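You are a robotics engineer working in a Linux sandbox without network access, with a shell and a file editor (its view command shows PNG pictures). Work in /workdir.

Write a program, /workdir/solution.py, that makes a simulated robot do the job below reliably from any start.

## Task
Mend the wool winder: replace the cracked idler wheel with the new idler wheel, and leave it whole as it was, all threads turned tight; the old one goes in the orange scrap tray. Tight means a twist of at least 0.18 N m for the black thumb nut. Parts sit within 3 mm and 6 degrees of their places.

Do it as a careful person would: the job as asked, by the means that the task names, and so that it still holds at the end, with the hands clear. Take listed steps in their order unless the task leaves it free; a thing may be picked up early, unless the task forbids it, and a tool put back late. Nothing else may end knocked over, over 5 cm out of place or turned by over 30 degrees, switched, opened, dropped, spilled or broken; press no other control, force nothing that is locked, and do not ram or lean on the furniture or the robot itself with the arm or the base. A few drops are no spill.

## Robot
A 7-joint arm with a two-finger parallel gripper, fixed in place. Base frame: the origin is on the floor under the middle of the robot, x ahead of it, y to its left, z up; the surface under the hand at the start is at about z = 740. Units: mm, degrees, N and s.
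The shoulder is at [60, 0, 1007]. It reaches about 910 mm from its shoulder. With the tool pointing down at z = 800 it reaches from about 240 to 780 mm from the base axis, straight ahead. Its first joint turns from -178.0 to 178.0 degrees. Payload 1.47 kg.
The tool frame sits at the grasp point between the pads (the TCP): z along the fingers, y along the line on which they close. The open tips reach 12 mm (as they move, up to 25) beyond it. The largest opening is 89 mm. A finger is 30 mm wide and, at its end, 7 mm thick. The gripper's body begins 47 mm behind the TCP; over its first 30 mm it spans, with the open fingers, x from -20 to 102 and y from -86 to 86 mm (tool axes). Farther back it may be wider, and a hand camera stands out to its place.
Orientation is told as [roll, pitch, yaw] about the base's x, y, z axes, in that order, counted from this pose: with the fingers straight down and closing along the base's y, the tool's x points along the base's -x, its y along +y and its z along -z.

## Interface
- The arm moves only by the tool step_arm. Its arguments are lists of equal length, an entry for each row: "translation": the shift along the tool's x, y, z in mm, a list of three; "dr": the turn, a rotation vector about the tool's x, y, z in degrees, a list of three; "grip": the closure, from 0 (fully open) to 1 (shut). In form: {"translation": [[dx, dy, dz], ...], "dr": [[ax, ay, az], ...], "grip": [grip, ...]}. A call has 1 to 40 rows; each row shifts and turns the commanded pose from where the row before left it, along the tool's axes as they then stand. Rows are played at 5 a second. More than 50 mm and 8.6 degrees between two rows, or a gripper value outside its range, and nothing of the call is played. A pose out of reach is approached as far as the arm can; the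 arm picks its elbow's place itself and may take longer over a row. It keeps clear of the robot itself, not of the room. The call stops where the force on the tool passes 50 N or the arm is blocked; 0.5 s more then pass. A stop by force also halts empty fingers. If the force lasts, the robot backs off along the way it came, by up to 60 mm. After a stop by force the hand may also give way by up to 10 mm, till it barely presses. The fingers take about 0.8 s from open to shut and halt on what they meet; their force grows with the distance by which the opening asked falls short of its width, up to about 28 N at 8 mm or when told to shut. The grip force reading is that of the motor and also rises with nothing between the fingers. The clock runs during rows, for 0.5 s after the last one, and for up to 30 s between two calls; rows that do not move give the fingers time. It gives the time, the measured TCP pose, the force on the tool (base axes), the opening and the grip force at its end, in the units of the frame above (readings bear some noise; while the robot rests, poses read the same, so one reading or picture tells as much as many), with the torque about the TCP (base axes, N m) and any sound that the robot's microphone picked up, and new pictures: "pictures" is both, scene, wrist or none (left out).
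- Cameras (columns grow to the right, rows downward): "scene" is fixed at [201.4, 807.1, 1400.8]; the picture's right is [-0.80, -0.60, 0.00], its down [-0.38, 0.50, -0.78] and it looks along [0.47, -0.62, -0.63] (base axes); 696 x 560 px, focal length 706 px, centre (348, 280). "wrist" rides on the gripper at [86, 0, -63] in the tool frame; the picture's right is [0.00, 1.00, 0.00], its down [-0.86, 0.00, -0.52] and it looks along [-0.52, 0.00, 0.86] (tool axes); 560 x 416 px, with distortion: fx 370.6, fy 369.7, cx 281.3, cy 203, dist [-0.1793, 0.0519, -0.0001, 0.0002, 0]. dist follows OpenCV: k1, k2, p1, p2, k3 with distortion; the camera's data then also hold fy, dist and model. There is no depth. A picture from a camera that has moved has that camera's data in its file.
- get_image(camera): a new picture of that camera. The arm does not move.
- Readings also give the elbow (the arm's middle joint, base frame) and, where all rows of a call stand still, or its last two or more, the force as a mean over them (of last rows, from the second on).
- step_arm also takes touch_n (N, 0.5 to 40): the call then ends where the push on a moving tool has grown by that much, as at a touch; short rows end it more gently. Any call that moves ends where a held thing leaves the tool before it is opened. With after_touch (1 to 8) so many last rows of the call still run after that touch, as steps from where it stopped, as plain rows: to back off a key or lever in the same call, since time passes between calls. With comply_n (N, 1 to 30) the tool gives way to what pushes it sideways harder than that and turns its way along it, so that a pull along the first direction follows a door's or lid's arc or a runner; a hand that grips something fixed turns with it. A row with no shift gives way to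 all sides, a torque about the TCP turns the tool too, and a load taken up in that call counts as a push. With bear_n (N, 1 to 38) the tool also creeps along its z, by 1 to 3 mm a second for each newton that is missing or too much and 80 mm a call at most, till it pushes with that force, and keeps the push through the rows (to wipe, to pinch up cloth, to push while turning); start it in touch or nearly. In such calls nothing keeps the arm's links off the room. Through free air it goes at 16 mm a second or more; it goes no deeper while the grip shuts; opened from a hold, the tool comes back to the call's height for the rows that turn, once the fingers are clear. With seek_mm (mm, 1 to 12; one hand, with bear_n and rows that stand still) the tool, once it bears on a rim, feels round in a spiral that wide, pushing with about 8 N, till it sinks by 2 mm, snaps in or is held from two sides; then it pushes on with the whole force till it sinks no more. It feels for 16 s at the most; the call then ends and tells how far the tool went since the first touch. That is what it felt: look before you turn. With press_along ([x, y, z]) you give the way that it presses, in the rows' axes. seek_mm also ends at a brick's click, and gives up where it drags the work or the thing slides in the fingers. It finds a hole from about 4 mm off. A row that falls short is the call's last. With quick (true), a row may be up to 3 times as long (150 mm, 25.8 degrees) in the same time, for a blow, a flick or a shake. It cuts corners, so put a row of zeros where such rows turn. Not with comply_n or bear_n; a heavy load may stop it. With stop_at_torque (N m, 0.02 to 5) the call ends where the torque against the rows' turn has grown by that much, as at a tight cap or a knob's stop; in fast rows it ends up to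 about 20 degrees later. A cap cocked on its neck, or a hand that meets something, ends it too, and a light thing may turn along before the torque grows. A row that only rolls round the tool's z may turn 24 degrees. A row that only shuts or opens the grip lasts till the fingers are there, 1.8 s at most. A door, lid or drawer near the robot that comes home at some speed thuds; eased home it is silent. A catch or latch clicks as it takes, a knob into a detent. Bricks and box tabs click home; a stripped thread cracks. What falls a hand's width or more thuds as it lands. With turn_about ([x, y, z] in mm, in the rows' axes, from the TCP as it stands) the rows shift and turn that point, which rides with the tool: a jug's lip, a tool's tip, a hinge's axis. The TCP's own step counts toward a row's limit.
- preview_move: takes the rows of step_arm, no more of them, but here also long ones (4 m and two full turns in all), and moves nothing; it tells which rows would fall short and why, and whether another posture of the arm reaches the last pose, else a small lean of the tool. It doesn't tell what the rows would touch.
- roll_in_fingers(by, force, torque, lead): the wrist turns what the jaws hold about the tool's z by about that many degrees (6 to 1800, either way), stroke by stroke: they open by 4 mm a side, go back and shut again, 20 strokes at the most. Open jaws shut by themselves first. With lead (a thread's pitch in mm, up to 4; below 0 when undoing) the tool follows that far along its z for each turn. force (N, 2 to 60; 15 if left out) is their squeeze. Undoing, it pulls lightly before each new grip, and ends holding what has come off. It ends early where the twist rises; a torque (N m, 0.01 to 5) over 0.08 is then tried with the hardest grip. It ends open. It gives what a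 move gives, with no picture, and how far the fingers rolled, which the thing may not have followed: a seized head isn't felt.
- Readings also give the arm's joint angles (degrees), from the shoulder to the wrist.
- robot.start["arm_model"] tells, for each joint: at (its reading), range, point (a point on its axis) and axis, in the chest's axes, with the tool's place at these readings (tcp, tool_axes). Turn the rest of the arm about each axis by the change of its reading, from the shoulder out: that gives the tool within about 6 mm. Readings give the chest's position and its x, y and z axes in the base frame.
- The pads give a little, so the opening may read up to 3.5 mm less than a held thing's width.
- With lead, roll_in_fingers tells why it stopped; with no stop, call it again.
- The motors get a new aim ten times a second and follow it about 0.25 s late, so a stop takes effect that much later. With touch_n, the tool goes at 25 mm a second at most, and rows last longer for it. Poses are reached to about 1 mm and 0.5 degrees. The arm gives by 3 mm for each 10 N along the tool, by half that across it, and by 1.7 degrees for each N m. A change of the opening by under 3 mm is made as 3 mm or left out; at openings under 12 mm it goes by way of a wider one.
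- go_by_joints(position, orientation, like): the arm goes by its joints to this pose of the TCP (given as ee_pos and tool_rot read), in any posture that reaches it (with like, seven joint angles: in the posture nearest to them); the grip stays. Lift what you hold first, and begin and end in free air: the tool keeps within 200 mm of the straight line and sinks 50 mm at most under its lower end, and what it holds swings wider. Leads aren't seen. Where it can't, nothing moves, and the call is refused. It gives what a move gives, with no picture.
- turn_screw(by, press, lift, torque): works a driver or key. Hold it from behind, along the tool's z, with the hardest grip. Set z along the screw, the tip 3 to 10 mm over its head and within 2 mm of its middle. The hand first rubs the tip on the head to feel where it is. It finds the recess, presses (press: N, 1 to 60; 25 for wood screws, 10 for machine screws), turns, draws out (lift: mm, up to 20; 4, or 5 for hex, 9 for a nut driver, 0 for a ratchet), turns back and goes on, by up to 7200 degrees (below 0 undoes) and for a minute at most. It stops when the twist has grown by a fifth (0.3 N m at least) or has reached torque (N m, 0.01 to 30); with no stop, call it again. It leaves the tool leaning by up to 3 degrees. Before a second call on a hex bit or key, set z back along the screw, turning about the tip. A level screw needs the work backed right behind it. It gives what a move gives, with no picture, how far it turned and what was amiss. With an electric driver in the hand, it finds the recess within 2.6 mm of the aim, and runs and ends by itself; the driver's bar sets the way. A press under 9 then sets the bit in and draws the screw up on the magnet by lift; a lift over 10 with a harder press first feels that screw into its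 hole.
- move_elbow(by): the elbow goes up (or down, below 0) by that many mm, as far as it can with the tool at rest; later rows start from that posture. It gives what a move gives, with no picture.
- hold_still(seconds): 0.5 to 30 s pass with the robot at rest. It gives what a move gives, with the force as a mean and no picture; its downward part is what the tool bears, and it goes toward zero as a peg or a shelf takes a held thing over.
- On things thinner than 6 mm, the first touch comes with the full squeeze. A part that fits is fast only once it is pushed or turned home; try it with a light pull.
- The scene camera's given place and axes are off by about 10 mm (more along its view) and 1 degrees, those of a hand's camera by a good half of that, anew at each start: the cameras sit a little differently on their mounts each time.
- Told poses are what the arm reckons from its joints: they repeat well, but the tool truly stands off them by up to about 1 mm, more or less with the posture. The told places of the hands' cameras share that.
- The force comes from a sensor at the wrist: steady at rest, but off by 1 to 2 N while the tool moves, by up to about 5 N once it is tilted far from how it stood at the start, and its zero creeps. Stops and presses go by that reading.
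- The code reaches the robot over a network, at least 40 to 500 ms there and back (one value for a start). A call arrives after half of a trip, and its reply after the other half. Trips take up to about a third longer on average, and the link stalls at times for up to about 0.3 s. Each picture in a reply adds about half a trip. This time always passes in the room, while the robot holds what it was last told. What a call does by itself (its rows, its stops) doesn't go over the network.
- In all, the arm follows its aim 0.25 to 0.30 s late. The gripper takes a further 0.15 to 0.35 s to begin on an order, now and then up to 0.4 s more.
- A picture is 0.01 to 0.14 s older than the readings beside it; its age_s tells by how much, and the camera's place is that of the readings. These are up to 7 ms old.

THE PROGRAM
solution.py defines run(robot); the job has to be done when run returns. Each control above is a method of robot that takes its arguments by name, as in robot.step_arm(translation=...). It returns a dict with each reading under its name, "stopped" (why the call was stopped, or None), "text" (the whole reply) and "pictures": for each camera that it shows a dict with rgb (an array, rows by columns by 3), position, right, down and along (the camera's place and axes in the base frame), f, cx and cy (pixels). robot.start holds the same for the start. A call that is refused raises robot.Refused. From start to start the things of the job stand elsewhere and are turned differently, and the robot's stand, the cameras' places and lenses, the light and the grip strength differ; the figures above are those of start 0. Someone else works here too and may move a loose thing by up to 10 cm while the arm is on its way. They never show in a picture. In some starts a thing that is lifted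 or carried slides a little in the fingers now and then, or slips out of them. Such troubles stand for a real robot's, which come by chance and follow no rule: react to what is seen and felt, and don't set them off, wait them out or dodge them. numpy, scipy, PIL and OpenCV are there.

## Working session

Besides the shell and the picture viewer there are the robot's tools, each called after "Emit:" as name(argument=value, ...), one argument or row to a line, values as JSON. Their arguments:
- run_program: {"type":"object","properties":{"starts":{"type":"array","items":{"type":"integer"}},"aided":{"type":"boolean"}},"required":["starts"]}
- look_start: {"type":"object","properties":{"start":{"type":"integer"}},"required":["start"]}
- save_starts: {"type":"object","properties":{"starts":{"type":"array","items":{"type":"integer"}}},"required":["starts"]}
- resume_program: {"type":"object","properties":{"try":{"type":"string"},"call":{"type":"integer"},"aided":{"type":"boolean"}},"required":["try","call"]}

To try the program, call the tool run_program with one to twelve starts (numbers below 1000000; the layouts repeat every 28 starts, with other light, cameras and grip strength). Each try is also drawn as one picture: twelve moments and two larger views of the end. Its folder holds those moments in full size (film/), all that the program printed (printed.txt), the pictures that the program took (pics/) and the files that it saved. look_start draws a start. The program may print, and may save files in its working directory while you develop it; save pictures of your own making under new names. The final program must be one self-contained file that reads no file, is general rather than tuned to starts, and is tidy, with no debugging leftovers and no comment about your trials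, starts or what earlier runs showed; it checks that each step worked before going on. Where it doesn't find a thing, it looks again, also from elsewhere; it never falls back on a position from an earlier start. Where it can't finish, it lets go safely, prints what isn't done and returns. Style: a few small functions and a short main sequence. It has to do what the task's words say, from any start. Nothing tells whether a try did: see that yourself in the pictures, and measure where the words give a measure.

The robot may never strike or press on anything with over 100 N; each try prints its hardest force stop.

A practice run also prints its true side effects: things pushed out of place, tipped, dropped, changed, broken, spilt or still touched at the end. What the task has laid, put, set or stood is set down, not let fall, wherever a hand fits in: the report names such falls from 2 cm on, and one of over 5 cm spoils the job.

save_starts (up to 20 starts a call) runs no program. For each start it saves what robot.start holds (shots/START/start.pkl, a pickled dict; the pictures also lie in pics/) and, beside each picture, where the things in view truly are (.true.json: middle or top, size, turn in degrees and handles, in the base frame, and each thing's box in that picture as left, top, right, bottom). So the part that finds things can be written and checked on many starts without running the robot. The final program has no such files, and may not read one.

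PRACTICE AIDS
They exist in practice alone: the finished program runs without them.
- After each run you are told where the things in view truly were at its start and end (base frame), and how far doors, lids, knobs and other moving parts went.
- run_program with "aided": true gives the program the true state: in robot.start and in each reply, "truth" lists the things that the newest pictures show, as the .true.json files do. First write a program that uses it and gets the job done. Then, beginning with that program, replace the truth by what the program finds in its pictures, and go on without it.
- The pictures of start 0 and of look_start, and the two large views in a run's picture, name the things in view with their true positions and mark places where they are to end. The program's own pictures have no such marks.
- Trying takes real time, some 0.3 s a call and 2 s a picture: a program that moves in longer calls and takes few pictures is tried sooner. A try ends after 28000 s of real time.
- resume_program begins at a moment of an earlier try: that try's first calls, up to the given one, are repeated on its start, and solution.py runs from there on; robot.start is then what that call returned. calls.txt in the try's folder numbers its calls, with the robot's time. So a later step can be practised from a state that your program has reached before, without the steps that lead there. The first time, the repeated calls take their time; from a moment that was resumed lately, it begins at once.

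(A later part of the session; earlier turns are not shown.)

```bash
cd /workdir && ls && ls runs | tail -20 && wc -l src/*.py && cat src/f_job.py
```

```text
__pycache__
dev
pics
runs
shots
solution.py
src
start0
tmp
017_start46
017_start47
017_start69
017_start70
017_start71
017_start72
017_start73
017_start74
017_start75
017_start76
017_start78
017_start79
018_start72
018_start73
018_start75
018_start76
018_start80
018_start81
018_start82
018_start83
   70 src/a_geometry.py
  133 src/b_things.py
  203 src/c_vision.py
  160 src/d_arm.py
  257 src/e_bench.py
  269 src/f_job.py
 1092 total
# ------------------------------------------------------------------ handling parts

PLAY = 18.0           # by how much the fingers open wider than a part
NUT_RISE = 6.0        # height of the nut over its seat where its thread begins
TIGHT = 0.18          # N m, the least twist for the nut
FIRM = 0.27           # N m, the twist that is aimed at


def over(part, tool):
    """The tool pose from which the fingers go down round a part."""
    return tool @ pose((0, 0, part.tips - part.height - 10))


def free_grasp(bench, part):
    """The tool's pose for taking a part where it is, and the hold that it gives."""
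    if bench.seated(part):
        return bench.seat(part) @ grasp(part), grasp(part)
    holds = [grasp(part, tilt) for tilt in (0, 20, 30, 40, 48)]
    return bench.freest(bench.places[part], holds, part.width + PLAY, ignore=(part,))[1:]


def close_on(bench, part, tool):
    """Grips a part, after a last look at it; tells whether it was there."""
    arm, place = bench.arm, bench.places[part]
    arm.open_to(part.width + PLAY)
    bench.travel(over(part, tool))
    seen, fitting = fit([look(bench)], part, place, (5, 5, 0, 0, 0, 0), 4)
    if fitting < 0.2 or norm((seen - place)[:3, 3]) > 5 or arm.slide(tool, step=4, touch_n=5):
        return False
    arm.open_to(0)
    return abs(arm.opening + 0.5 - part.width) < 3


def pick(bench, part):
    """Takes a part from wherever it is and lifts it clear."""
    arm = bench.arm
    arm.open_to(min(arm.opening, part.width + PLAY))
    if part not in bench.places:
        find(bench, part)
    if not bench.seated(part):
        locate(bench, part, lambda: free_grasp(bench, part)[0] @ pose((0, 0, -65)))
    on_post = bench.seated(part)
    if on_post:
        locate_winder(bench)
    tool, hold = free_grasp(bench, part)
    gripped = close_on(bench, part, tool)
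    del bench.places[part]
    if not gripped:
        raise Mishap("it was not between the fingers")
    if on_post and part is NUT:
        unscrew(arm)
    bench.held, bench.hold = part, hold
    lift = TABLE + part.post + 15 + hold[2, 3] - arm.aim[2, 3] if on_post else 15
    bench.check(arm.slide(raised(arm.aim, lift), step=5))


def let_go(bench):
    arm, part = bench.arm, bench.held
    place = arm.tool @ inv(bench.hold)
    bench.places[part], bench.held = pose(place[:3, 3]), None
    arm.open_to(part.width + PLAY - 4)
    bench.check(arm.slide(over(part, arm.aim)))


def set_down(bench, tool):
    """Lowers the held part until it stands, about at this tool pose, and lets go."""
    arm, part = bench.arm, bench.held
    bench.travel(raised(tool, 25))
    touched = arm.slide(raised(tool, -8), step=1.5, touch_n=2.5)
    bench.check(None)
    sag = arm.tool[2, 3] - tool[2, 3]
    if not touched or sag > part.height - part.tips + 3:
        raise Mishap("it does not come to stand where it should")
    bench.hold = raised(bench.hold, sag)
    let_go(bench)


def park(bench):
    """Sets the held part down on the table, near the winder and with room for taking it again."""
    part, spots = bench.held, bench.table
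    room = bench.gaps(spots + 4 * UP) - part.radius
    way = norm(spots - bench.places[WINDER][:3, 3], axis=1) + norm(spots - bench.arm.tool[:3, 3], axis=1)
    efforts = np.where(room > 10, way / 10 + 2 * np.maximum(35 - room, 0), np.inf)
    best, least = None, np.inf
    for index in np.argsort(efforts)[:150]:
        if efforts[index] >= least:
            break
        with suppress(Mishap):
            options = [bench.freest(pose(spots[index]), [hold], part.width + PLAY) for hold in (bench.hold, grasp(part))]
            cost = efforts[index] + sum(option[0] for option in options)
            if cost < least:
                best, least = options[0][1], cost
    if best is None:
        raise Mishap("there is no free spot for it")
    try:
        set_down(bench, best)
    except Mishap:
        bench.table = spots[norm((spots - best[:3, 3])[:, :2], axis=1) > 40]
        raise


def insert(bench, rise=0):
    """Lowers the held part on its post, to this height over its seat or as far as it readily goes."""
    arm, part = bench.arm, bench.held
    locate_winder(bench)
    goal, depth = raised(bench.seat(part) @ bench.hold, rise), part.post - part.seat[2] - rise
    bench.travel(raised(goal, depth + 20))
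    for _ in range(3):
        touched = arm.slide(raised(arm.aim, goal[2, 3] - 8 - arm.aim[2, 3]), step=1.5, touch_n=4)
        bench.check(None)
        if touched and arm.tool[2, 3] - goal[2, 3] > 2:
            arm.follow([arm.aim] * 3, bear_n=7, seek_mm=3)
        if touched and arm.tool[2, 3] - goal[2, 3] < depth - 3:
            return
    raise Mishap("it does not go on its post")


def press(bench, part, forces=()):
    """Presses on a part on its post with the fingertips; gives by how much its top then stands too high."""
    arm, opening = bench.arm, max(16, 0.45 * part.width)
    bench.places[part] = bench.seat(part)
    locate_winder(bench)
    arm.open_to(opening)
    tool = raised(bench.seat(part), part.height + tip_reach(opening)) @ FINGERS_DOWN
    bench.travel(raised(tool, 18))
    arm.slide(raised(tool, -8), step=1.5, touch_n=5)
    for force in forces:
        if 1.2 < arm.tool[2, 3] - tool[2, 3] < 16:
            arm.follow([arm.aim] * 10, bear_n=force)
    proud = arm.tool[2, 3] - tool[2, 3]
    arm.slide(raised(arm.aim, 35))
    return proud


def unscrew(arm):
    for _ in range(6):
        stop = arm.note(arm.robot.roll_in_fingers(by=-720, lead=-1, force=40))
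        if stop and "come off" in stop:
            return arm.open_to(0)
    raise Mishap("it does not come off its thread")


def twist_held(arm):
    """Turns the nut on by small steps, and gives the most twist that it takes."""
    arm.slide(arm.aim @ pose(turn=(0, 0, -30)))
    slack, twist = arm.reading["ft_torque"][2], 0
    arm.open_to(0)
    for _ in range(40):
        if twist < FIRM:
            arm.slide(arm.aim @ pose(turn=(0, 0, 1.2)))
            twist = max(twist, arm.reading["ft_torque"][2] - slack)
    arm.open_to(NUT.width + 14)
    return twist


def tighten(bench):
    """Runs the nut down its thread until it is felt to be tight."""
    arm, start = bench.arm, raised(bench.seat(NUT) @ bench.hold, NUT_RISE)
    bench.places[NUT], bench.held = bench.seat(NUT), None
    arm.open_to(NUT.width + 10)
    bench.check(arm.slide(raised(arm.aim, start[2, 3] - arm.aim[2, 3]), step=2))
    for _ in range(7):
        stop = arm.note(arm.robot.roll_in_fingers(by=720, lead=1, force=25, torque=FIRM))
        if stop and twist_held(arm) > TIGHT + 0.04:
            return bench.check(arm.slide(over(NUT, arm.aim)))
    raise Mishap("it does not come tight")


# ------------------------------------------------------------------ the job

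def gauge(bench, part):
    """Feels on a part that is still in its place how far the told heights are off."""
    proud = press(bench, part)
    if abs(proud) > 6:
        raise Mishap("its top is not where it should be")
    bench.arm.droop += proud
    bench.arm.note(bench.arm.reading)


def take_off(bench, part):
    if bench.seated(part) or part not in bench.places:
        pick(bench, part)
        park(bench)


def scrap(bench, part):
    """Lays a part in the tray."""
    def in_tray():
        return bench.freest(raised(bench.places[TRAY], 4), [bench.hold], part.width + PLAY)[1]

    pick(bench, part)
    locate(bench, TRAY, lambda: raised(in_tray(), 70))
    set_down(bench, in_tray())
    viewpoint = raised(bench.arm.aim, 70)
    locate(bench, TRAY, lambda: viewpoint)
    spot(bench, [look(bench)], part, bench.places[TRAY][:3, 3], 150)
    if TRAY.blocks[0].beside(apply(inv(bench.places[TRAY]), bench.places[part][:3, 3])) > -part.radius:
        raise Mishap("it does not lie in the tray")


def put_on(bench, part):
    """Fits a part to the winder. One that could only be taken at a slant is first laid down and taken anew."""
    for _ in range(3):
        pick(bench, part)
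        if bench.hold[2, 2] < -0.99:
            break
        park(bench)
    else:
        raise Mishap("it can only be taken at a slant")
    if part is NUT:
        insert(bench, NUT_RISE)
        tighten(bench)
    else:
        insert(bench)
        let_go(bench)
    proud = press(bench, part, forces=(15, 35))
    if abs(proud) > 2.5:
        del bench.places[part]
        raise Mishap(f"its top stands {proud:.1f} mm off its height")


def recover(bench):
    """Frees the hand after a mishap; what it still holds is parked."""
    arm = bench.arm
    if not bench.held:
        arm.open_to(arm.opening + 14)
    bench.check(arm.slide(raised(arm.aim, np.clip(940 - arm.aim[2, 3], 0, 55)), step=5))
    if bench.held:
        park(bench)


def withdraw(bench):
    """Sets down what is still held, and lifts the hand clear."""
    arm = bench.arm
    with suppress(Mishap, arm.robot.Refused):
        recover(bench)
    with suppress(Mishap, arm.robot.Refused):
        if bench.held:
            arm.slide(raised(arm.aim, TABLE - arm.aim[2, 3]), step=2, touch_n=3)
            let_go(bench)
        arm.cruise(arm.place(), arm.place()[5])


def attempt(bench, step, thing):
    """Tries a step several times; tells whether it has worked."""
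    for tries in range(7):
        try:
            if tries:
                recover(bench)
            if tries > 1 and step is not survey:
                find(bench, WINDER)
            step(bench, thing)
            return True
        except (Mishap, bench.arm.robot.Refused) as mishap:
            print(f"{thing.name}: {mishap}")
    return False


STEPS = [(survey, WINDER), (gauge, CONE), (take_off, CONE), (take_off, NUT), (take_off, GUARD),
         (scrap, OLD_WHEEL), (put_on, NEW_WHEEL), (put_on, GUARD), (put_on, NUT), (put_on, CONE)]


def run(robot):
    bench, to_do = Bench(Arm(robot)), list(STEPS)
    while to_do and attempt(bench, *to_do[0]):
        to_do.pop(0)
    withdraw(bench)
    for step, thing in to_do:
        print(f"Not done: {step.__name__.replace('_', ' ')} the {thing.name}")
```

```bash
cd /workdir && cat src/d_arm.py src/e_bench.py
```

```text
# ------------------------------------------------------------------ the arm

SHOULDER = np.array([60.0, 0.0, 1007.0])
UPPER_ARM, FOREARM, STRETCH = 297.7, 351.1, 640.0
WRIST_BACK, WRIST_IN = 247.0, 76.0
WIDEST = 89.0         # opening of the fingers
CRUISE = 1065.0       # height at which the hand is clear of everything


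class Mishap(Exception):
    """A step has not worked."""


def lattice(low, high):
    return np.array(list(product(*[np.linspace(a, b, int(abs(b - a) // 20) + 2) for a, b in zip(low, high)])))


def tip_reach(opening):
    """How far the fingertips reach beyond the TCP."""
    return np.interp(opening, [0, 18, 36, 52.8, 70.8, 88.8], [24.6, 25.3, 24.8, 22.5, 18.6, 12.3])


def fingers(opening):
    """Pads, their backs and their knuckles as solids in the tool frame."""
    pad, tip = opening / 2, tip_reach(opening)
    return [lattice((-15, side * (pad + inner), tip - low), (15, side * (pad + outer), tip - high))
            for side in (1, -1) for inner, outer, low, high in ((0, 7, 0, 42), (7, 14, 14, 50), (7, 30, 36, 70))]


def hand(opening):
    return np.concatenate(fingers(opening) + [
        lattice((-12, -opening / 2 - 42, -90), (12, opening / 2 + 42, -47)),
        lattice((-25, -50, -150), (25, 50, -47)), lattice((40, -15, -110), (104, 15, -55)),
        lattice((-57, -20, -125), (-40, 20, -80))])


def limbs(tool):
    """The middle line of the arm, with its elbow up."""
    flange = tool[:3, 3] - WRIST_BACK * tool[:3, 2]
    across = np.cross(UP, flange - SHOULDER)
    outward = np.cross(tool[:3, 2], across)
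    wrist = flange - WRIST_IN * outward / norm(outward)
    span = norm(wrist - SHOULDER)
    along, upward = (wrist - SHOULDER) / span, np.cross(wrist - SHOULDER, across)
    part = (span ** 2 + UPPER_ARM ** 2 - FOREARM ** 2) / (2 * span)
    elbow = SHOULDER + part * along + np.sqrt(max(UPPER_ARM ** 2 - part ** 2, 0)) * upward / norm(upward)
    return strip(SHOULDER, elbow, wrist, flange, tool[:3, 3] - 150 * tool[:3, 2], count=14)


def lean_needed(point):
    """How far the fingers must lean away from the shoulder to get to a point."""
    offset, link = point - SHOULDER, np.hypot(WRIST_BACK, WRIST_IN)
    cosine = (offset @ offset + link ** 2 - STRETCH ** 2) / (2 * norm(offset) * link)
    return np.degrees(np.arctan2(norm(offset[:2]), -offset[2]) - np.arccos(np.clip(cosine, -1, 1))
                      - np.arctan2(WRIST_IN, WRIST_BACK))


def coordinates(tool):
    """A tool pose as place, sideways lean, inward lean and spin; the spin is about the last joint's angle."""
    local = pose(turn=-bearing(tool[:3, 3] - SHOULDER) * UP) @ tool
    lean = swing(-UP, local[:3, 2])
    return np.r_[tool[:3, 3], lean[:2], -bearing((pose(turn=-lean) @ local)[:3, 0])]


def tool_at(place):
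    """The tool pose with these coordinates, leaning further where the arm would not reach it otherwise."""
    lean = (place[3], min(place[4], -lean_needed(place[:3])), 0)
    return (pose(place[:3], bearing(place[:3] - SHOULDER) * UP) @ pose(turn=lean)
            @ pose(turn=(180 - place[5]) * UP) @ FINGERS_DOWN)


def reachable(tool):
    place = coordinates(tool)
    return lean_needed(place[:3]) <= -place[4] and abs(place[5]) < 160 and norm((place[:3] - SHOULDER)[:2]) > 250


def leg(start, goal):
    rows = int(np.ceil(max(norm((goal - start)[:3]) / 25, norm((goal - start)[3:]) / 6)))
    return [tool_at(place) for place in np.linspace(start, goal, rows + 1)[1:]]


def route(start, goal, height, bulge=0):
    """Tool poses that lead to a height and across by a bend, and those that lead down from there."""
    lifted, over = start.copy(), goal.copy()
    lifted[2] = over[2] = height
    bend = (lifted + over) / 2
    bend[:3] += bulge * np.cross(UP, (goal - start)[:3]) / max(norm((goal - start)[:2]), 60)
    return leg(start, lifted) + leg(lifted, bend) + leg(bend, over), leg(over, goal) + [tool_at(goal)]


class Arm:
    """Moves the robot and keeps its newest readings."""

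    def __init__(self, robot):
        self.robot, self.grip = robot, 0.0
        self.mount, self.droop = np.eye(4), 0.0    # how camera and tool truly stand off their told poses
        self.note(robot.start)

    def note(self, reply, aim=None):
        """Takes in a reply. Rows count from the commanded pose, so that is kept beside the measured one."""
        self.reading, self.opening = reply, reply["opening"]
        self.tool = pose(reply["ee_pos"] - self.droop * UP)
        self.tool[:3, :3] = Rotation.from_euler("xyz", reply["tool_rot"], degrees=True).as_matrix()
        self.aim = self.tool = self.tool @ FINGERS_DOWN
        if aim is not None and not reply["stopped"]:
            lag = inv(aim) @ self.tool
            if norm(lag[:3, 3]) < 2 and norm(turn_of(lag)) < 1.5:
                self.aim = aim @ pose(0.3 * lag[:3, 3], 0.3 * turn_of(lag))
        return reply["stopped"]

    def place(self):
        place, joint = coordinates(self.aim), self.reading["joint angles"][6]
        return np.r_[place[:5], joint + wrapped(place[5] - joint)]

    def follow(self, poses, step=40, **options):
        """Goes straight from pose to pose, in rows no longer than a step; gives the reason if it was stopped."""
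        poses = [row for a, b in zip([self.aim] + poses, poses) for row in between(a, b, step)]
        while poses:
            rows = [inv(a) @ b for a, b in zip([self.aim] + poses, poses[:40])]
            reply = self.robot.step_arm(translation=[row[:3, 3].tolist() for row in rows],
                                        dr=[turn_of(row).tolist() for row in rows],
                                        grip=[self.grip] * len(rows), **options)
            if self.note(reply, poses[len(rows) - 1]):
                return reply["stopped"]
            poses = poses[40:]
        return None

    def slide(self, goal, step=20, **options):
        return self.follow([goal, goal], step, **options)

    def cruise(self, point, spin):
        """Goes high over a point, with the fingers down."""
        across, down = route(self.place(), np.r_[point[:2], CRUISE, 0, 0, spin], CRUISE)
        return self.follow(across + down)

    def unfold(self, point):
        """Goes high over a point, into the posture whose elbow stays up over the leaflet."""
        place = np.r_[point[:2], 1140, 0, 0, np.copysign(135, self.place()[5])]
        angles = Rotation.from_matrix((tool_at(place) @ FINGERS_DOWN)[:3, :3]).as_euler("xyz", degrees=True)
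        self.slide(raised(self.aim, place[2] - self.aim[2, 3]))
        with suppress(self.robot.Refused):
            self.note(self.robot.go_by_joints(position=place[:3].tolist(), orientation=angles.tolist(),
                                              like=[bearing(point - SHOULDER), 20, 0, 60, 0, 90, place[5]]))

    def open_to(self, width):
        if abs(width - self.opening) > 1.5:
            self.grip = float(np.clip(1 - width / WIDEST, 0, 1))
            self.follow([self.aim])
            self.follow([self.aim] * 2)

    def view(self, camera="wrist"):
        picture = self.robot.get_image(camera=camera)["pictures"][camera]
        if camera == "scene":
            return View(picture)
        view = View(picture, self.mount)
        for solid in fingers(self.opening):
            view.hide(apply(self.tool, solid), margin=4)
        return view


# ------------------------------------------------------------------ the work bench

MARGIN = 12.0         # kept round hand and load
SAG = 10.0            # allowed for a part that slides down in the fingers
LIMB_RADIUS = 50.0


def grasp(part, tilt=0):
    """The tool's pose in a part's frame, with the pads' lowest corner just over the part's foot."""
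    corner = pose((15 * max(0, 1 - tilt / 30), 0, part.tips), (0, tilt, 0)) @ FINGERS_DOWN
    return corner @ pose((15, 0, -tip_reach(part.width)))


class Bench:
    """Knows where things are and what the hand holds, and finds the hand's way among them."""

    def __init__(self, arm):
        self.arm, self.places, self.table = arm, {}, None
        self.held, self.hold = None, None

    def seat(self, part):
        return self.places[WINDER] @ pose(part.seat)

    def seated(self, part):
        """Whether the part is on its post."""
        if part not in self.places:
            return False
        offset = self.places[part][:3, 3] - self.seat(part)[:3, 3]
        return norm(offset[:2]) < 5 and abs(offset[2]) < 16

    def settle(self, thing, place):
        riders = [part for part in PARTS if self.seated(part)] if thing is WINDER else []
        self.places[thing] = place
        self.places.update({part: self.seat(part) for part in riders})

    def load(self):
        """What the hand holds, as solids in the tool frame."""
        return [apply(inv(self.hold), rings((block.radius, -SAG), (block.radius, block.top), count=16))
                for block in (self.held.blocks if self.held else [])]

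    def overhang(self):
        """How far fingers or load reach below the TCP."""
        return self.hold[2, 3] if self.held else 25

    def blocks(self, points, ignore):
        return [(block, apply(inv(place), points), place[2, 3])
                for thing, place in self.places.items() if thing not in ignore for block in thing.blocks]

    def gaps(self, points, ignore=()):
        return np.min([block.distance(local) for block, local, _ in self.blocks(points, ignore)], axis=0)

    def ground(self, points, part):
        """The heights at which a part would stand at these points."""
        return np.max([np.where(block.beside(local) < 0, foot + (block.floor or block.top), TABLE)
                       for block, local, foot in self.blocks(points, (part, LEAFLET)) if block.top < 40], axis=0)

    def crowding(self, tools, opening, ignore=()):
        """A penalty for each tool pose in which hand, load or arm come near something."""
        solid = np.concatenate([hand(opening), *self.load()])
        gaps = self.gaps(np.array([apply(tool, solid) for tool in tools]), ignore).min(axis=1)
        if LEAFLET in self.places:
            lines = apply(inv(self.places[LEAFLET]), [limbs(tool) for tool in tools])
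            gaps = np.minimum(gaps, Easel.distance(lines).min(axis=1) - LIMB_RADIUS)
        return np.maximum(MARGIN - gaps, 0) ** 2

    def freest(self, place, holds, opening, ignore=()):
        """Of these holds, turned about a place's axis, the freest: its penalty, its tool pose and the hold."""
        options, spin = [], self.arm.place()[5]
        for (rank, hold), yaw in product(enumerate(holds), range(0, 360, 15)):
            tool = place @ pose(turn=yaw * UP) @ hold
            approach = [tool @ pose((0, 0, -back)) for back in (0, 30, 65)]
            if reachable(tool) and reachable(approach[1]):
                cost = self.crowding(approach, opening, ignore).sum() + (30 + 12 * rank if rank else 0)
                options.append((cost + abs(coordinates(tool)[5] - spin) / 30, tool, hold))
        if not options:
            raise Mishap("that place is out of reach")
        return min(options, key=lambda option: option[0])

    def travel(self, goal):
        """Takes the hand to a pose by a free way; a load is carried low, and the way down is felt."""
        start, end = self.arm.place(), coordinates(goal)
        clearance = 25 if self.held else np.clip(norm((end - start)[:2]), 25, 135)
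        lowest = max(start[2], end[2], TABLE + clearance + self.overhang())
        best, least = None, np.inf
        for effort, rise, bulge in sorted(((rise + abs(bulge) / 2) / 4, rise, bulge)
                                          for rise in (0, 25, 50, 80, 120, 180, 250)
                                          for bulge in (0, 50, -50, 100, -100)):
            if effort >= least:
                break
            across, down = route(start, end, lowest + rise, bulge)
            cost = effort + self.crowding(across + down, self.arm.opening).sum()
            if cost < least:
                best, least = (across, down), cost
        for poses, options in zip(best, ({}, {"touch_n": 8})):
            for first in range(0, len(poses), 15):
                self.raise_elbow()
                self.check(self.arm.follow(poses[first:first + 15], **options))
        if norm(self.arm.tool[:3, 3] - goal[:3, 3]) > 8:
            raise Mishap("the arm fell short")

    def raise_elbow(self):
        """Keeps the forearm high where it passes over the leaflet."""
        line = limbs(self.arm.tool)
        sag = line[:14, 2].max() - self.arm.reading["elbow"][2]
        if sag > 8 and LEAFLET in self.places and \
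                Easel.distance(apply(inv(self.places[LEAFLET]), line[:28])).min() < 150:
            self.arm.note(self.arm.robot.move_elbow(by=float(sag)))

    def check(self, stop):
        """Raises a mishap if the load is gone or a move was stopped."""
        if self.held and self.arm.opening < self.held.width - 8:
            self.held = None
            raise Mishap("it has slipped out of the fingers")
        if stop:
            raise Mishap(stop)


# ------------------------------------------------------------------ looking

MOUNT_SPREAD = (5, 5, 7, 0.5, 0.5, 0.35)


def look(bench, camera="wrist"):
    """A new view, without the pictures on the leaflet and what the hand holds."""
    view = bench.arm.view(camera)
    if LEAFLET in bench.places:
        view.hide(apply(bench.places[LEAFLET], BOARD))
    for solid in bench.load():
        view.hide(apply(bench.arm.tool, solid), margin=6)
    return view


def look_round(bench, centre):
    """Four views from high over a point, each facing another way."""
    arm, views, span = bench.arm, [], norm((centre - SHOULDER)[:2])
    centre = SHOULDER + (centre - SHOULDER) * np.clip(span, 380, 740) / span
    for spin in sorted((-135, -45, 45, 135), reverse=bool(arm.place()[5] > 0)):
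        aside = apply(pose(turn=(bearing(centre - SHOULDER) - spin) * UP), (30, 0, 0))
        bench.check(arm.cruise(centre + aside, spin))
        views.append(look(bench))
    return views


def look_closely(bench):
    """Up to three views of the winder from just over its cone."""
    views = []
    for yaw in (-50, 50, 0):
        goal = bench.places[WINDER] @ pose((-20, 0, 190), yaw * UP) @ FINGERS_DOWN
        if bench.crowding([goal], bench.arm.opening)[0] < 25 and abs(coordinates(goal)[5]) < 160:
            bench.travel(goal)
            views.append(look(bench))
    return views


def calibrate(bench, views, guess, reach):
    """Fits the pose of the whole winder together with how the hand's camera really sits."""
    winder, fitting = fit(views, WHOLE_WINDER, guess, (10, 10, 0, 0, 0, 5), reach, MOUNT_SPREAD)
    if fitting < 0.4:
        raise Mishap("the views of it do not agree")
    bench.places[WINDER], bench.arm.mount = winder, views[0].mount
    bench.places.update({part: bench.seat(part) for part in (OLD_WHEEL, GUARD, NUT, CONE)})


def candidates(bench, views, thing, near, reach):
    """The points within reach where the thing could stand: off the leaflet, and on table, dish, tray or winder."""
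    centres = grid(near, reach, thing.step)
    possible = np.ones(len(centres), bool)
    if thing in PARTS:
        centres[:, 2] = bench.ground(centres, thing)
        round_it = centres[:, None] + marks((thing.radius + 12, 0))
        possible = (centres[:, 2] > TABLE) | (share(views, round_it, "green") > 0.35)
    if thing is not LEAFLET and LEAFLET in bench.places:
        possible &= Easel.distance(apply(inv(bench.places[LEAFLET]), centres)) > 0
    return centres[possible] if possible.any() else centres[:1]


def spot(bench, views, thing, near, reach):
    """Notes the thing's pose if the views show it within reach of a point; tells whether they do."""
    shape = WHOLE_WINDER if thing is WINDER and bench.seated(CONE) else thing
    spread = (10, 10, 0, 0, 0, 6 * (len(thing.yaws) > 1))
    guesses = [bench.places[thing]] if thing in bench.places else []
    if thing in PARTS:
        guesses.append(bench.seat(thing))
    fits = [fit(views, shape, guess, spread, 4) for guess in guesses]
    if max([fitting for _, fitting in fits], default=0) < 0.6:
        guess, _ = search(views, thing, candidates(bench, views, thing, near, reach))
        fits += [fit(views, shape, guess, spread, band) for band in (4, 14)]
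    for place, fitting in sorted(fits, key=lambda found: -found[1]):
        if fitting > 0.42 and likeness(views, thing, place[None, :3, 3], bearing(place[:, 0]))[0] > thing.least:
            bench.settle(thing, place)
            return True
    return False


def likely_places(bench, thing):
    """Where the thing was last, where the fixed camera has it, and beyond both ends of the winder."""
    yield bench.places.get(thing, bench.arm.tool)[:3, 3]
    scene, winder = [look(bench, "scene")], bench.places[WINDER]
    yield search(scene, thing, candidates(bench, scene, thing, winder[:3, 3], 480))[0][:3, 3]
    yield from apply(winder, [(180, 0, 0), (-180, 0, 0)])


def find(bench, thing):
    """Looks for a thing from above, at one place after another."""
    for centre in likely_places(bench, thing):
        views = look_round(bench, centre)
        if DISH not in bench.places:
            spot(bench, views, DISH, centre, 450)
        if spot(bench, views, thing, centre, 450):
            return
    raise Mishap(f"the {thing.name} is nowhere to be seen")


def locate(bench, thing, viewpoint):
    """Looks at a thing from near by, and follows it up if it is not where it was."""
    if thing not in bench.places:
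        find(bench, thing)
    for _ in range(4):
        known = bench.places[thing][:3, 3]
        bench.travel(viewpoint())
        if not spot(bench, [look(bench)], thing, known, 60 if thing is WINDER else 150):
            find(bench, thing)
        if norm(bench.places[thing][:3, 3] - known) < 15:
            return
    raise Mishap(f"the {thing.name} does not stay in its place")


def locate_winder(bench):
    locate(bench, WINDER, lambda: bench.places[WINDER] @ pose((-45, 0, 100 + bench.overhang())) @ FINGERS_DOWN)


def survey(bench, _):
    """Finds the winder, the leaflet, the loose things and the free table."""
    hint = search([look(bench, "scene")], WINDER, grid(SHOULDER, 900, WINDER.step))[0][:3, 3]
    bench.arm.unfold(hint)
    for _ in range(2):
        views, centre = look_round(bench, hint), hint
        winder, score = search(views, WINDER, grid(centre, 400, WINDER.step))
        hint = winder[:3, 3]
        if norm(hint - centre) < 120:
            break
    if score < 0.5:
        raise Mishap("it is nowhere to be seen")
    calibrate(bench, views, winder, 14)
    if spot(bench, views, LEAFLET, hint, 450):
        for view in views:
            view.hide(apply(bench.places[LEAFLET], BOARD))
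    calibrate(bench, views + look_closely(bench), bench.places[WINDER], 4)
    for thing in (TRAY, DISH, NEW_WHEEL):
        spot(bench, views, thing, hint, 450)
    spots = np.array([point for point in grid(hint, 400, 15) if lean_needed(point + 90 * UP) < -1])
    bench.table = spots[share(views, spots[:, None] + marks((25, 0), (50, 0)), "green") > 0.7]
    for thing in (TRAY, NEW_WHEEL):
        if thing not in bench.places:
            find(bench, thing)
```

```bash
cd /workdir && ls runs/018_start76 runs/018_start76/film && cat runs/018_start76/printed.txt | tail -30; cat dev/show.py; cat dev/drops.py; cat dev/build.sh
```

```text
runs/018_start76:
calls.txt
film
film.png
fits.pkl
log.pkl
log.txt
pics
printed.txt
solution.py

runs/018_start76/film:
00_0s.png
01_28s.png
02_57s.png
03_86s.png
04_119s.png
05_154s.png
06_354s.png
07_441s.png
08_546s.png
09_726s.png
10_941s.png
11_1158s.png
#44 blue winding cone: it has slipped out of the fingers
#94 black thumb nut: it has slipped out of the fingers
#140 wheel guard: it has slipped out of the fingers
#191 cracked idler wheel: it has slipped out of the fingers
#246 new idler wheel: it has slipped out of the fingers
#336 black thumb nut: it has slipped out of the fingers
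#425 real 1573.9108533859253 cpu 30.455508664
import sys,re
run,lo,hi=sys.argv[1],int(sys.argv[2]),int(sys.argv[3]); brief=len(sys.argv)>4
n=0
for l in open(f'/workdir/runs/{run}/log.txt'):
    m=re.match(r'\s+(\d+) (\w+)',l)
    if m: n=int(m[1])
    if not lo<=n<=hi: continue
    if brief and m and ('get_image' in l or (m[2] in('step_arm','move_elbow') and '{' not in l.replace("{'by'","") and 'stop' not in l)): continue
    if brief and 'TRUTH' in l and sys.argv[4]!='t': continue
    l=re.sub(r'mean force: \[.*?\]','',l); l=re.sub(r' J7 \S+ el \d+','',l) if brief else l
    l=l.replace('step_arm','s').replace(', ',' ').replace('get_image {\'camera\': ','img ').replace("'",'')
    l=re.sub(r'stopped in row (\d+): the force on the tool changed.*',r'touch@\1',l); l=re.sub(r' moved \[.*?\] \[.*?\]','',l) if brief and 'winder' in l else l
    print(re.sub(r' +',' ',l).rstrip()[:260])

# ---- development: let go of the load at random on the way
_travel, _follow = Bench.travel, Arm.follow
RNG = np.random.default_rng(); DROPPED = {}
def travel_(bench, goal):
    arm = bench.arm
    key = (bench.held.name, STEP_NOW[0]) if bench.held else None
    far = norm((goal - arm.tool)[:2, 3]) > 80
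    if key and far and key not in DROPPED:
        DROPPED[key] = True
        if RNG.random() < (0.25 if bench.held is CONE else 0.6):
            def follow_(self, poses, *a, **k):
                Arm.follow = _follow
                _follow(self, poses[:RNG.integers(1, len(poses) + 1)] , *a, **k)
                note('INJECT', key, 'foot at', (self.tool @ inv(bench.hold))[:3, 3])
                self.open_to(bench.held.width + 10); self.open_to(0)
                t = PROXY.truth.get(bench.held.name); note('LANDED', key, t and (t['centre'], t['tilt']))
                return 'the held thing left the tool'
            Arm.follow = follow_
    try: _travel(bench, goal)
    finally: Arm.follow = _follow
Bench.travel = travel_
STEP_NOW = [None]; _attempt2 = attempt
def attempt(bench, step, thing):
    STEP_NOW[0] = step.__name__; return _attempt2(bench, step, thing)
#!/bin/bash
# build.sh [dev [drops]]
cd /workdir; cat src/[a-z]_*.py > solution.py
if [ "$1" = dev ]; then cat dev/proxy.py >> solution.py; [ "$2" = drops ] && cat dev/drops.py >> solution.py; echo 'run = wrap(run)' >> solution.py; fi
python3 -m py_compile solution.py && wc -l solution.py
```

```bash
cd /workdir && cat src/a_geometry.py src/b_things.py src/c_vision.py
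```

```text
"""Mends the wool winder: takes off cone, thumb nut and guard, swaps the idler wheel and builds it up again.

Lengths are in mm, angles in degrees, and poses are 4 x 4 matrices in the base frame.
"""
from contextlib import suppress
from dataclasses import dataclass, replace
from itertools import product

import cv2
import numpy as np
from scipy.ndimage import gaussian_filter1d
from scipy.optimize import least_squares
from scipy.spatial.transform import Rotation

TABLE = 740.0
UP = np.array([0.0, 0.0, 1.0])
FINGERS_DOWN = np.diag([-1.0, 1.0, -1.0, 1.0])
inv, norm = np.linalg.inv, np.linalg.norm


# ------------------------------------------------------------------ poses

def pose(shift=(0, 0, 0), turn=(0, 0, 0)):
    """The pose with this origin and this rotation vector."""
    matrix = np.eye(4)
    matrix[:3, :3] = Rotation.from_rotvec(turn, degrees=True).as_matrix()
    matrix[:3, 3] = shift
    return matrix


def turn_of(matrix):
    return Rotation.from_matrix(matrix[:3, :3]).as_rotvec(degrees=True)


def apply(matrix, points):
    return np.asarray(points, float) @ matrix[:3, :3].T + matrix[:3, 3]


def raised(matrix, height):
    return pose(height * UP) @ matrix


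def between(start, goal, step):
    """The poses that lead straight to a goal, a step and 8 degrees apart at the most."""
    change = inv(start) @ goal
    count = int(max(norm(change[:3, 3]) / step, norm(turn_of(change)) / 8)) + 1
    return [start @ pose(part * change[:3, 3], part * turn_of(change)) for part in np.arange(1, count + 1) / count]


def wrapped(angle):
    return (angle + 180) % 360 - 180


def bearing(vector):
    return np.degrees(np.arctan2(vector[1], vector[0]))


def swing(start, end):
    """The rotation vector that takes one unit vector to another by the shortest way."""
    axis = np.cross(start, end)
    return axis / max(norm(axis), 1e-9) * np.degrees(np.arctan2(norm(axis), start @ end))


def grid(centre, reach, step):
    """The table points within reach of a centre."""
    ticks = np.arange(-(reach // step), reach // step + 1) * step
    offsets = np.array([(x, y, 0.0) for x in ticks for y in ticks])
    return offsets[norm(offsets, axis=1) <= reach] + [centre[0], centre[1], TABLE]


# ------------------------------------------------------------------ the things of the job

def rings(*profile, box=(0, 0), x=0.0, count=48):
    """Points on rings (radius, height), drawn round a rectangle of these half sides that is centred at x."""
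    angles = (np.arange(count) + 0.5) * 2 * np.pi / count
    out = np.stack([np.cos(angles), np.sin(angles)], axis=1)
    middle = np.sign(out) * box + [x, 0]
    return np.concatenate([np.c_[middle + radius * out, np.full(count, height)] for radius, height in profile])


def strip(*corners, count=8):
    """Points along the lines from corner to corner."""
    return np.concatenate([np.linspace(a, b, count) for a, b in zip(corners, corners[1:])])


def frame(half_x, half_y, height):
    return strip(*[(half_x * x, half_y * y, height) for x, y in ((1, 1), (-1, 1), (-1, -1), (1, -1), (1, 1))])


def marks(*profile, x=0.0):
    return rings(*profile, x=x, count=12)


@dataclass
class Block:
    """An upright prism with round corners; with a floor it is an open dish."""
    radius: float
    top: float
    centre: tuple = (0, 0)
    box: tuple = (0, 0)
    floor: float = None

    def beside(self, points):
        corner = np.abs(points[..., :2] - self.centre) - self.box
        return norm(np.maximum(corner, 0), axis=-1) + np.minimum(corner.max(axis=-1), 0) - self.radius

    def distance(self, points):
        side, above = self.beside(points), np.maximum(points[..., 2] - self.top, -points[..., 2])
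        solid = np.hypot(np.maximum(side, 0), np.maximum(above, 0)) + np.minimum(np.maximum(side, above), 0)
        return solid if self.floor is None else np.maximum(solid, -side - 5)


class Easel:
    """The leaflet's leaning board and its foot, with a margin all round."""

    @staticmethod
    def distance(points):
        x, y, z = np.moveaxis(points, -1, 0)
        return np.max([np.abs(x) - 210, 0.451 * z - 0.892 * (y + 97), y + 0.2 * z - 97, z - 265], axis=0) - 10


@dataclass(eq=False)
class Thing:
    """Marks (points, colour) serve the search, outlines (points, colour) the exact fit, blocks the planning."""
    name: str
    marks: list
    outlines: list
    blocks: list
    yaws: range = range(1)    # that the search tries
    step: float = 6           # of the search's grid
    least: float = 0.55       # likeness that a find must have


@dataclass(eq=False)
class Part(Thing):
    """A round part with its origin in its foot."""
    radius: float = 0
    height: float = 0
    width: float = 0      # where it is gripped
    tips: float = 0       # height of the fingertips over its foot
    seat: tuple = ()      # place of its foot on the winder
    post: float = 58      # height of the post that it goes on


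def wheel(name, hub, tyre):
    return Part(name,
                [(marks((9, 14), (14, 14)), hub), (marks((22, 14)), tyre), (marks((17.5, 14)), "edge")],
                [(rings((17.6, 14)), hub), (rings((5.4, 14)), None), (rings((26, 1.5), (26, 12.5)), tyre)],
                [Block(26, 14)], least=0.38, radius=26, height=14, width=52, tips=2.5, seat=(0, 0, 23))


CRANK_X, SPINDLE_X = -74.5, 48.5
WINDER = Thing(
    "wool winder",
    [(np.r_[strip((-30, 47, 21), (115, 47, 21)), strip((-30, -47, 21), (115, -47, 21)),
            strip((115, -35, 21), (115, 35, 21), count=4)], "red"),
     (marks((15, 37), (38, 37), x=CRANK_X), "pale"), (frame(150, 76, 0), "green")],
    [(rings((22.5, 0), (22.5, 20), (21.5, 21), box=(107.2, 33.2)), "red"),
     (rings((48, 23), (48, 36.2), x=CRANK_X), "pale"), (rings((22, 23), (22, 35), x=SPINDLE_X), "plain")],
    [Block(22, 21, box=(108, 34)), Block(48, 37, (CRANK_X, 0)), Block(22, 35, (SPINDLE_X, 0)),
     Block(8, 87, (SPINDLE_X, 0)), Block(4, 58), Block(16, 122, (114, 22)), Block(38, 65, (CRANK_X, 0))],
    yaws=range(0, 360, 15), step=20, least=0.38)
TRAY = Thing(
    "orange scrap tray",
    [(frame(55, 45, 25), "orange"), (frame(35, 30, 10), "orange"), (frame(85, 75, 10), "green")],
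    [(rings((13, 0), (13, 30), box=(51.5, 41.5)), "no green")],
    [Block(13, 30, box=(52, 42), floor=4)], yaws=range(0, 180, 15), step=16)
DISH = Thing(
    "spares dish",
    [(frame(44, 44, 4), "pale"), (frame(68, 68, 0), "green")],
    [(rings((16, 0), (16, 8), box=(39, 39)), "pale")],
    [Block(16, 8, box=(39, 39), floor=4)], yaws=range(0, 90, 15), step=12)
BOARD = np.array([(-210, -97, 0), (210, -97, 0), (210, 37, 265), (-210, 37, 265)], float)
LEAFLET = Thing(
    "leaflet",
    [(strip((-195, -89, 15), (195, -89, 15), count=24), "pale"),
     (strip((-200, -112, 0), (200, -112, 0), count=24), "green"),
     (np.r_[strip((-228, -105, 0), (-228, -90, 15)), strip((228, -105, 0), (228, -90, 15))], "green"),
     (np.concatenate([strip((-190, y, 2 * y + 194), (190, y, 2 * y + 194)) for y in (-80, -50, -20, 10)]), "print"),
     (strip(*BOARD, BOARD[0], count=12), "print")],
    [(BOARD, "paper")], [Easel], yaws=range(0, 360, 10), step=24, least=0.45)
CONE = Part(
    "blue winding cone",
    [(marks((32, 4)), "blue"), (marks((8, 45), (8, 85)), "blue"), (marks((52, 2)), "no blue")],
    [(rings((41.2, 0), (41.2, 4)), "blue"), (rings((19, 15), (15.5, 86), (13, 89)), "blue")],
    [Block(42, 8), Block(20, 89)], radius=42, height=89, width=36, tips=37, seat=(SPINDLE_X, 0, 66), post=87)
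NUT = Part(
    "black thumb nut",
    [(marks((6, 13), (10, 13)), "black"), (marks((13.5, 13)), "edge"), (marks((24, 7)), "no black")],
    [(rings((13.5, 0), (13.5, 12.5)), "black"), (rings((3, 13)), None)],
    [Block(14, 13)], least=0.45, radius=14, height=13, width=27, tips=2, seat=(0, 0, 46))
GUARD = Part(
    "wheel guard",
    [(marks((12, 8), (22, 8)), "plain"), (marks((28.5, 8)), "edge"), (marks((3.6, 8)), "edge"),
     (marks((14, 8), (20, 8)), "no edge")],
    [(rings((28.2, 7.6)), "plain"), (rings((3.6, 8)), None)],
    [Block(29, 8)], radius=29, height=8, width=58, tips=1.2, seat=(0, 0, 38))
OLD_WHEEL = wheel("cracked idler wheel", "plain", "brown")
NEW_WHEEL = wheel("new idler wheel", "yellow", "black")
PARTS = (NEW_WHEEL, OLD_WHEEL, GUARD, NUT, CONE)
WHOLE_WINDER = replace(WINDER, outlines=WINDER.outlines[:2] + [(CONE.outlines[0][0] + CONE.seat, "blue")])


# ------------------------------------------------------------------ pictures

def ramp(value, low, high):
    return np.clip((value - low) / (high - low), 0, 1)


def balanced(rgb):
    """The picture with its colour cast and exposure evened out on the green table top."""
    rgb = rgb.astype(np.float32) / 255
    hue, sat, val = cv2.split(cv2.cvtColor(rgb, cv2.COLOR_RGB2HSV))
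    table = (hue > 70) & (hue < 185) & (sat > 0.1) & (val > 0.25)
    if table.mean() < 0.02:
        return rgb
    table &= val >= np.median(val[table])
    return rgb * (np.array([0.56, 0.66, 0.56]) / np.median(rgb[table], axis=0)).astype(np.float32)


def colour_masks(rgb, glare):
    """For each colour name, how well each pixel matches it, from 0 to 1. Glare may cover any colour."""
    hue, sat, val = cv2.split(cv2.cvtColor(cv2.GaussianBlur(rgb, (0, 0), 1.0), cv2.COLOR_RGB2HSV))

    def tint(middle, spread, least):
        return ramp(np.abs(wrapped(hue - middle)), spread + 5, spread - 5) * ramp(sat, 0.7 * least, 1.3 * least)

    masks = {"green": tint(125, 45, 0.085), "red": tint(-2, 16, 0.25), "orange": tint(26, 14, 0.55),
             "yellow": tint(54, 14, 0.27), "blue": tint(208, 22, 0.2),
             "brown": tint(30, 16, 0.2) * ramp(sat, 0.65, 0.55)}
    masks["plain"] = (1 - masks["green"]) * ramp(sat, 0.32, 0.2)
    masks["pale"] = masks["plain"] * ramp(val, 0.35, 0.55)
    masks["paper"] = (1 - masks["green"]) * ramp(val, 0.15, 0.3)
    masks["black"] = np.maximum(masks["plain"] * ramp(val, 0.7, 0.3), ramp(val, 0.14, 0.08))
    smooth = cv2.GaussianBlur(np.sqrt(rgb), (0, 0), 1.2)
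    slope = np.hypot(norm(np.gradient(smooth, axis=0), axis=2), norm(np.gradient(smooth, axis=1), axis=2))
    masks["edge"] = cv2.dilate(ramp(slope, 0.008, 0.025), np.ones((3, 3), np.uint8))
    masks["print"] = masks["paper"] * ramp(cv2.GaussianBlur(masks["edge"], (0, 0), 8), 0.05, 0.3)
    masks.update({"no " + name: 1 - mask for name, mask in masks.items()})
    masks.update({name: np.maximum(masks[name], 0.4 * glare) for name in ("red", "yellow", "blue", "black")})
    return masks


def pixels(image, at):
    """The image's values at these places; zero outside it."""
    at = at.astype(np.float32)
    return cv2.remap(image, at[..., 0], at[..., 1], cv2.INTER_LINEAR)


class View:
    """A picture and its camera; mount is the camera's true pose within its told one."""

    def __init__(self, picture, mount=np.eye(4)):
        self.told = pose(picture["position"])
        self.told[:3, :3] = Rotation.from_matrix(np.array([picture[k] for k in ("right", "down", "along")]).T).as_matrix()
        self.mount = mount
        self.focus = np.array([picture["f"], picture.get("fy", picture["f"])])
        self.centre = np.array([picture["cx"], picture["cy"]])
        self.bend = picture.get("dist", (0, 0))[:2]
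        rgb = balanced(picture["rgb"])
        glare = ramp(picture["rgb"].min(axis=2).astype(np.float32), 170, 230)
        self.tones, self.masks = np.sqrt(rgb), colour_masks(rgb, glare)
        self.shown = np.pad(np.ones(np.subtract(rgb.shape[:2], 6), np.float32), 3)

    def rays(self, points):
        local = apply(inv(self.told @ self.mount), points)
        return np.clip(local[..., :2] / np.maximum(local[..., 2:], 1e-3), -3, 3)

    def project(self, points):
        rays = self.rays(points)
        square = (rays ** 2).sum(axis=-1, keepdims=True)
        return rays * (1 + self.bend[0] * square + self.bend[1] * square ** 2) * self.focus + self.centre

    def rim(self, points, count=72):
        """Evenly spaced places on a convex solid's silhouette, as weights of its points."""
        rays = self.rays(points).astype(np.float32)
        hull = cv2.convexHull(rays, returnPoints=False)[:, 0]
        hull = np.r_[hull, hull[0]]
        length = np.r_[0, np.cumsum(norm(np.diff(rays[hull], axis=0), axis=1) + 1e-9)]
        place = np.interp(np.linspace(0, length[-1], count, endpoint=False), length, np.arange(len(hull)))
        corner, share = place.astype(int), place[:, None] % 1
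        weights = np.eye(len(points))
        return weights[hull[corner]] * (1 - share) + weights[hull[corner + 1]] * share

    def hide(self, points, margin=2):
        """Leaves out what a convex solid covers."""
        outline = self.project(self.rim(points) @ points).round().astype(np.int32)
        cv2.fillPoly(self.shown, [outline], 0)
        cv2.polylines(self.shown, [outline], True, 0, 2 * margin)

    def count(self, points, colour):
        """For each row of points, the shares that show this colour and that are seen at all."""
        at = self.project(points)
        shown = pixels(self.shown, at)
        return (pixels(self.masks[colour], at) * shown).mean(axis=-1), shown.mean(axis=-1)

    def edges(self, points, colour, reach):
        """Looks for a solid's edge within reach of its silhouette."""
        rim = self.rim(points) @ points
        at = self.project(rim)
        along = np.roll(at, -1, axis=0) - np.roll(at, 1, axis=0)
        normals = along[:, ::-1] * [1, -1] / np.maximum(norm(along, axis=1, keepdims=True), 1e-9)
        normals *= np.sign(((at - at.mean(axis=0)) * normals).sum())
        reach = min(reach, 0.3 * np.ptp(rim, axis=0).max()) * self.focus[0] / norm(rim - self.told[:3, 3], axis=1).mean()
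        reach = max(round(reach), 2)
        steps = np.arange(-reach - 3, reach + 3.1, 0.25)
        lines = at[:, None] + steps[:, None] * normals[:, None]
        shown = pixels(self.shown, lines[:, 12:-12])
        slope = 4 * norm(gaussian_filter1d(pixels(self.tones, lines), 3, axis=1, order=1), axis=2)[:, 12:-12] * shown
        due = shown[:, 4 * reach] > 0.5
        if colour:
            match = pixels(self.masks[colour], lines)
            slope *= match[:, :-24] * (1 - 0.7 * match[:, 24:])
            due &= match[:, 4 * reach:4 * reach + 25].min(axis=1) < 0.7
        best = slope.argmax(axis=1)
        found = (slope.max(axis=1) > 0.006) & (best > 0) & (best < 8 * reach) & (shown[:, 4 * reach] > 0.5)
        edge = at + steps[best + 12, None] * normals
        return Sighting(self, rim[found], normals[found], edge[found], reach, due[found], due.sum())


@dataclass
class Sighting:
    """Points of a silhouette and the edges found for them; due are those that colour sets off from their ground."""
    view: View
    rim: np.ndarray
    normals: np.ndarray
    edge: np.ndarray
    reach: int
    due: np.ndarray
    all_due: int

    def misses(self, move):
        return ((self.view.project(apply(move, self.rim)) - self.edge) * self.normals).sum(axis=1)


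def share(views, points, colour):
    """For each row of points, the share that shows this colour; what is barely seen gets a low one."""
    matching, seen = np.sum([view.count(points, colour) for view in views], axis=0)
    return (matching + 0.05) / (seen + 0.2)


def likeness(views, thing, centres, yaw):
    """How much it looks as if the thing stood at each of these centres, from 0 to 1."""
    shares = [share(views, centres[:, None] + apply(pose(turn=yaw * UP), points), colour)
              for points, colour in thing.marks]
    return np.prod(shares, axis=0) ** (1 / len(shares))


def search(views, thing, centres):
    """The thing's best pose near these centres, and its likeness there."""
    def best_of(spots, yaws):
        scores = np.array([likeness(views, thing, spots, yaw) for yaw in yaws])
        return scores.max(axis=0), np.array(yaws)[scores.argmax(axis=0)]

    def refined(centre, yaw):
        for shrink in (3, 9):
            spots = grid(centre, 3.7 * thing.step / shrink, thing.step / shrink) + (centre[2] - TABLE) * UP
            near = yaw + np.arange(-3, 4) * thing.yaws.step / shrink
            scores, yaws = best_of(spots, near if len(thing.yaws) > 1 else [0])
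            centre, yaw = spots[scores.argmax()], yaws[scores.argmax()]
        return pose(centre, yaw * UP), scores.max()

    rough, headings = best_of(centres, thing.yaws)
    finds = []
    while rough.max() > 0 and len(finds) < 12:
        top = rough.argmax()
        finds.append(refined(centres[top], headings[top]))
        rough[norm(centres - centres[top], axis=1) < 1.5 * thing.step] = 0
    return max(finds, key=lambda find: find[1])


def fit(views, thing, guess, spread, reach, mount_spread=(0,) * 6):
    """Fits the thing's outlines to the edges in the views; gives its pose and the share of its outlines that fits.

    spread tells how far it may lie from the guess, along and about the guess's axes. With mount_spread
    the camera's mount is fitted too, and left in the views.
    """
    spreads = np.r_[spread, mount_spread]
    free, mount = np.flatnonzero(spreads), views[0].mount

    def placed(values):
        change = np.zeros(12)
        change[free] = values * spreads[free]
        for view in views if any(mount_spread) else []:
            view.mount = mount @ pose(change[6:9], change[9:])
        return guess @ pose(change[:3], change[3:6])

    def misses(values):
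        move = placed(values) @ inv(current)
        gaps = np.concatenate([4 * sighting.misses(move) / sighting.reach for sighting in sightings])
        return np.r_[np.sign(gaps) * np.sqrt(np.log1p(gaps ** 2)), values]

    values = np.zeros(len(free))
    for band in np.geomspace(reach, 0.9, 3 if reach < 6 else 5):
        current = placed(values)
        sightings = [view.edges(apply(current, points), colour, band)
                     for points, colour in thing.outlines for view in views]
        values = least_squares(misses, values, max_nfev=12).x
    place = placed(values)
    fitting = [np.abs(sighting.misses(place @ inv(current))) < 1.3 for sighting in sightings]
    tally = np.array([(good.sum(), sighting.all_due + (good & ~sighting.due).sum())
                      for good, sighting in zip(fitting, sightings)]).reshape(len(thing.outlines), -1, 2).sum(axis=1)
    good, due = tally.T
    return place, np.prod(((good + 2) / (due + 4)) ** (due / max(due.sum(), 1))) * min(due.sum() / 40, 1)
```

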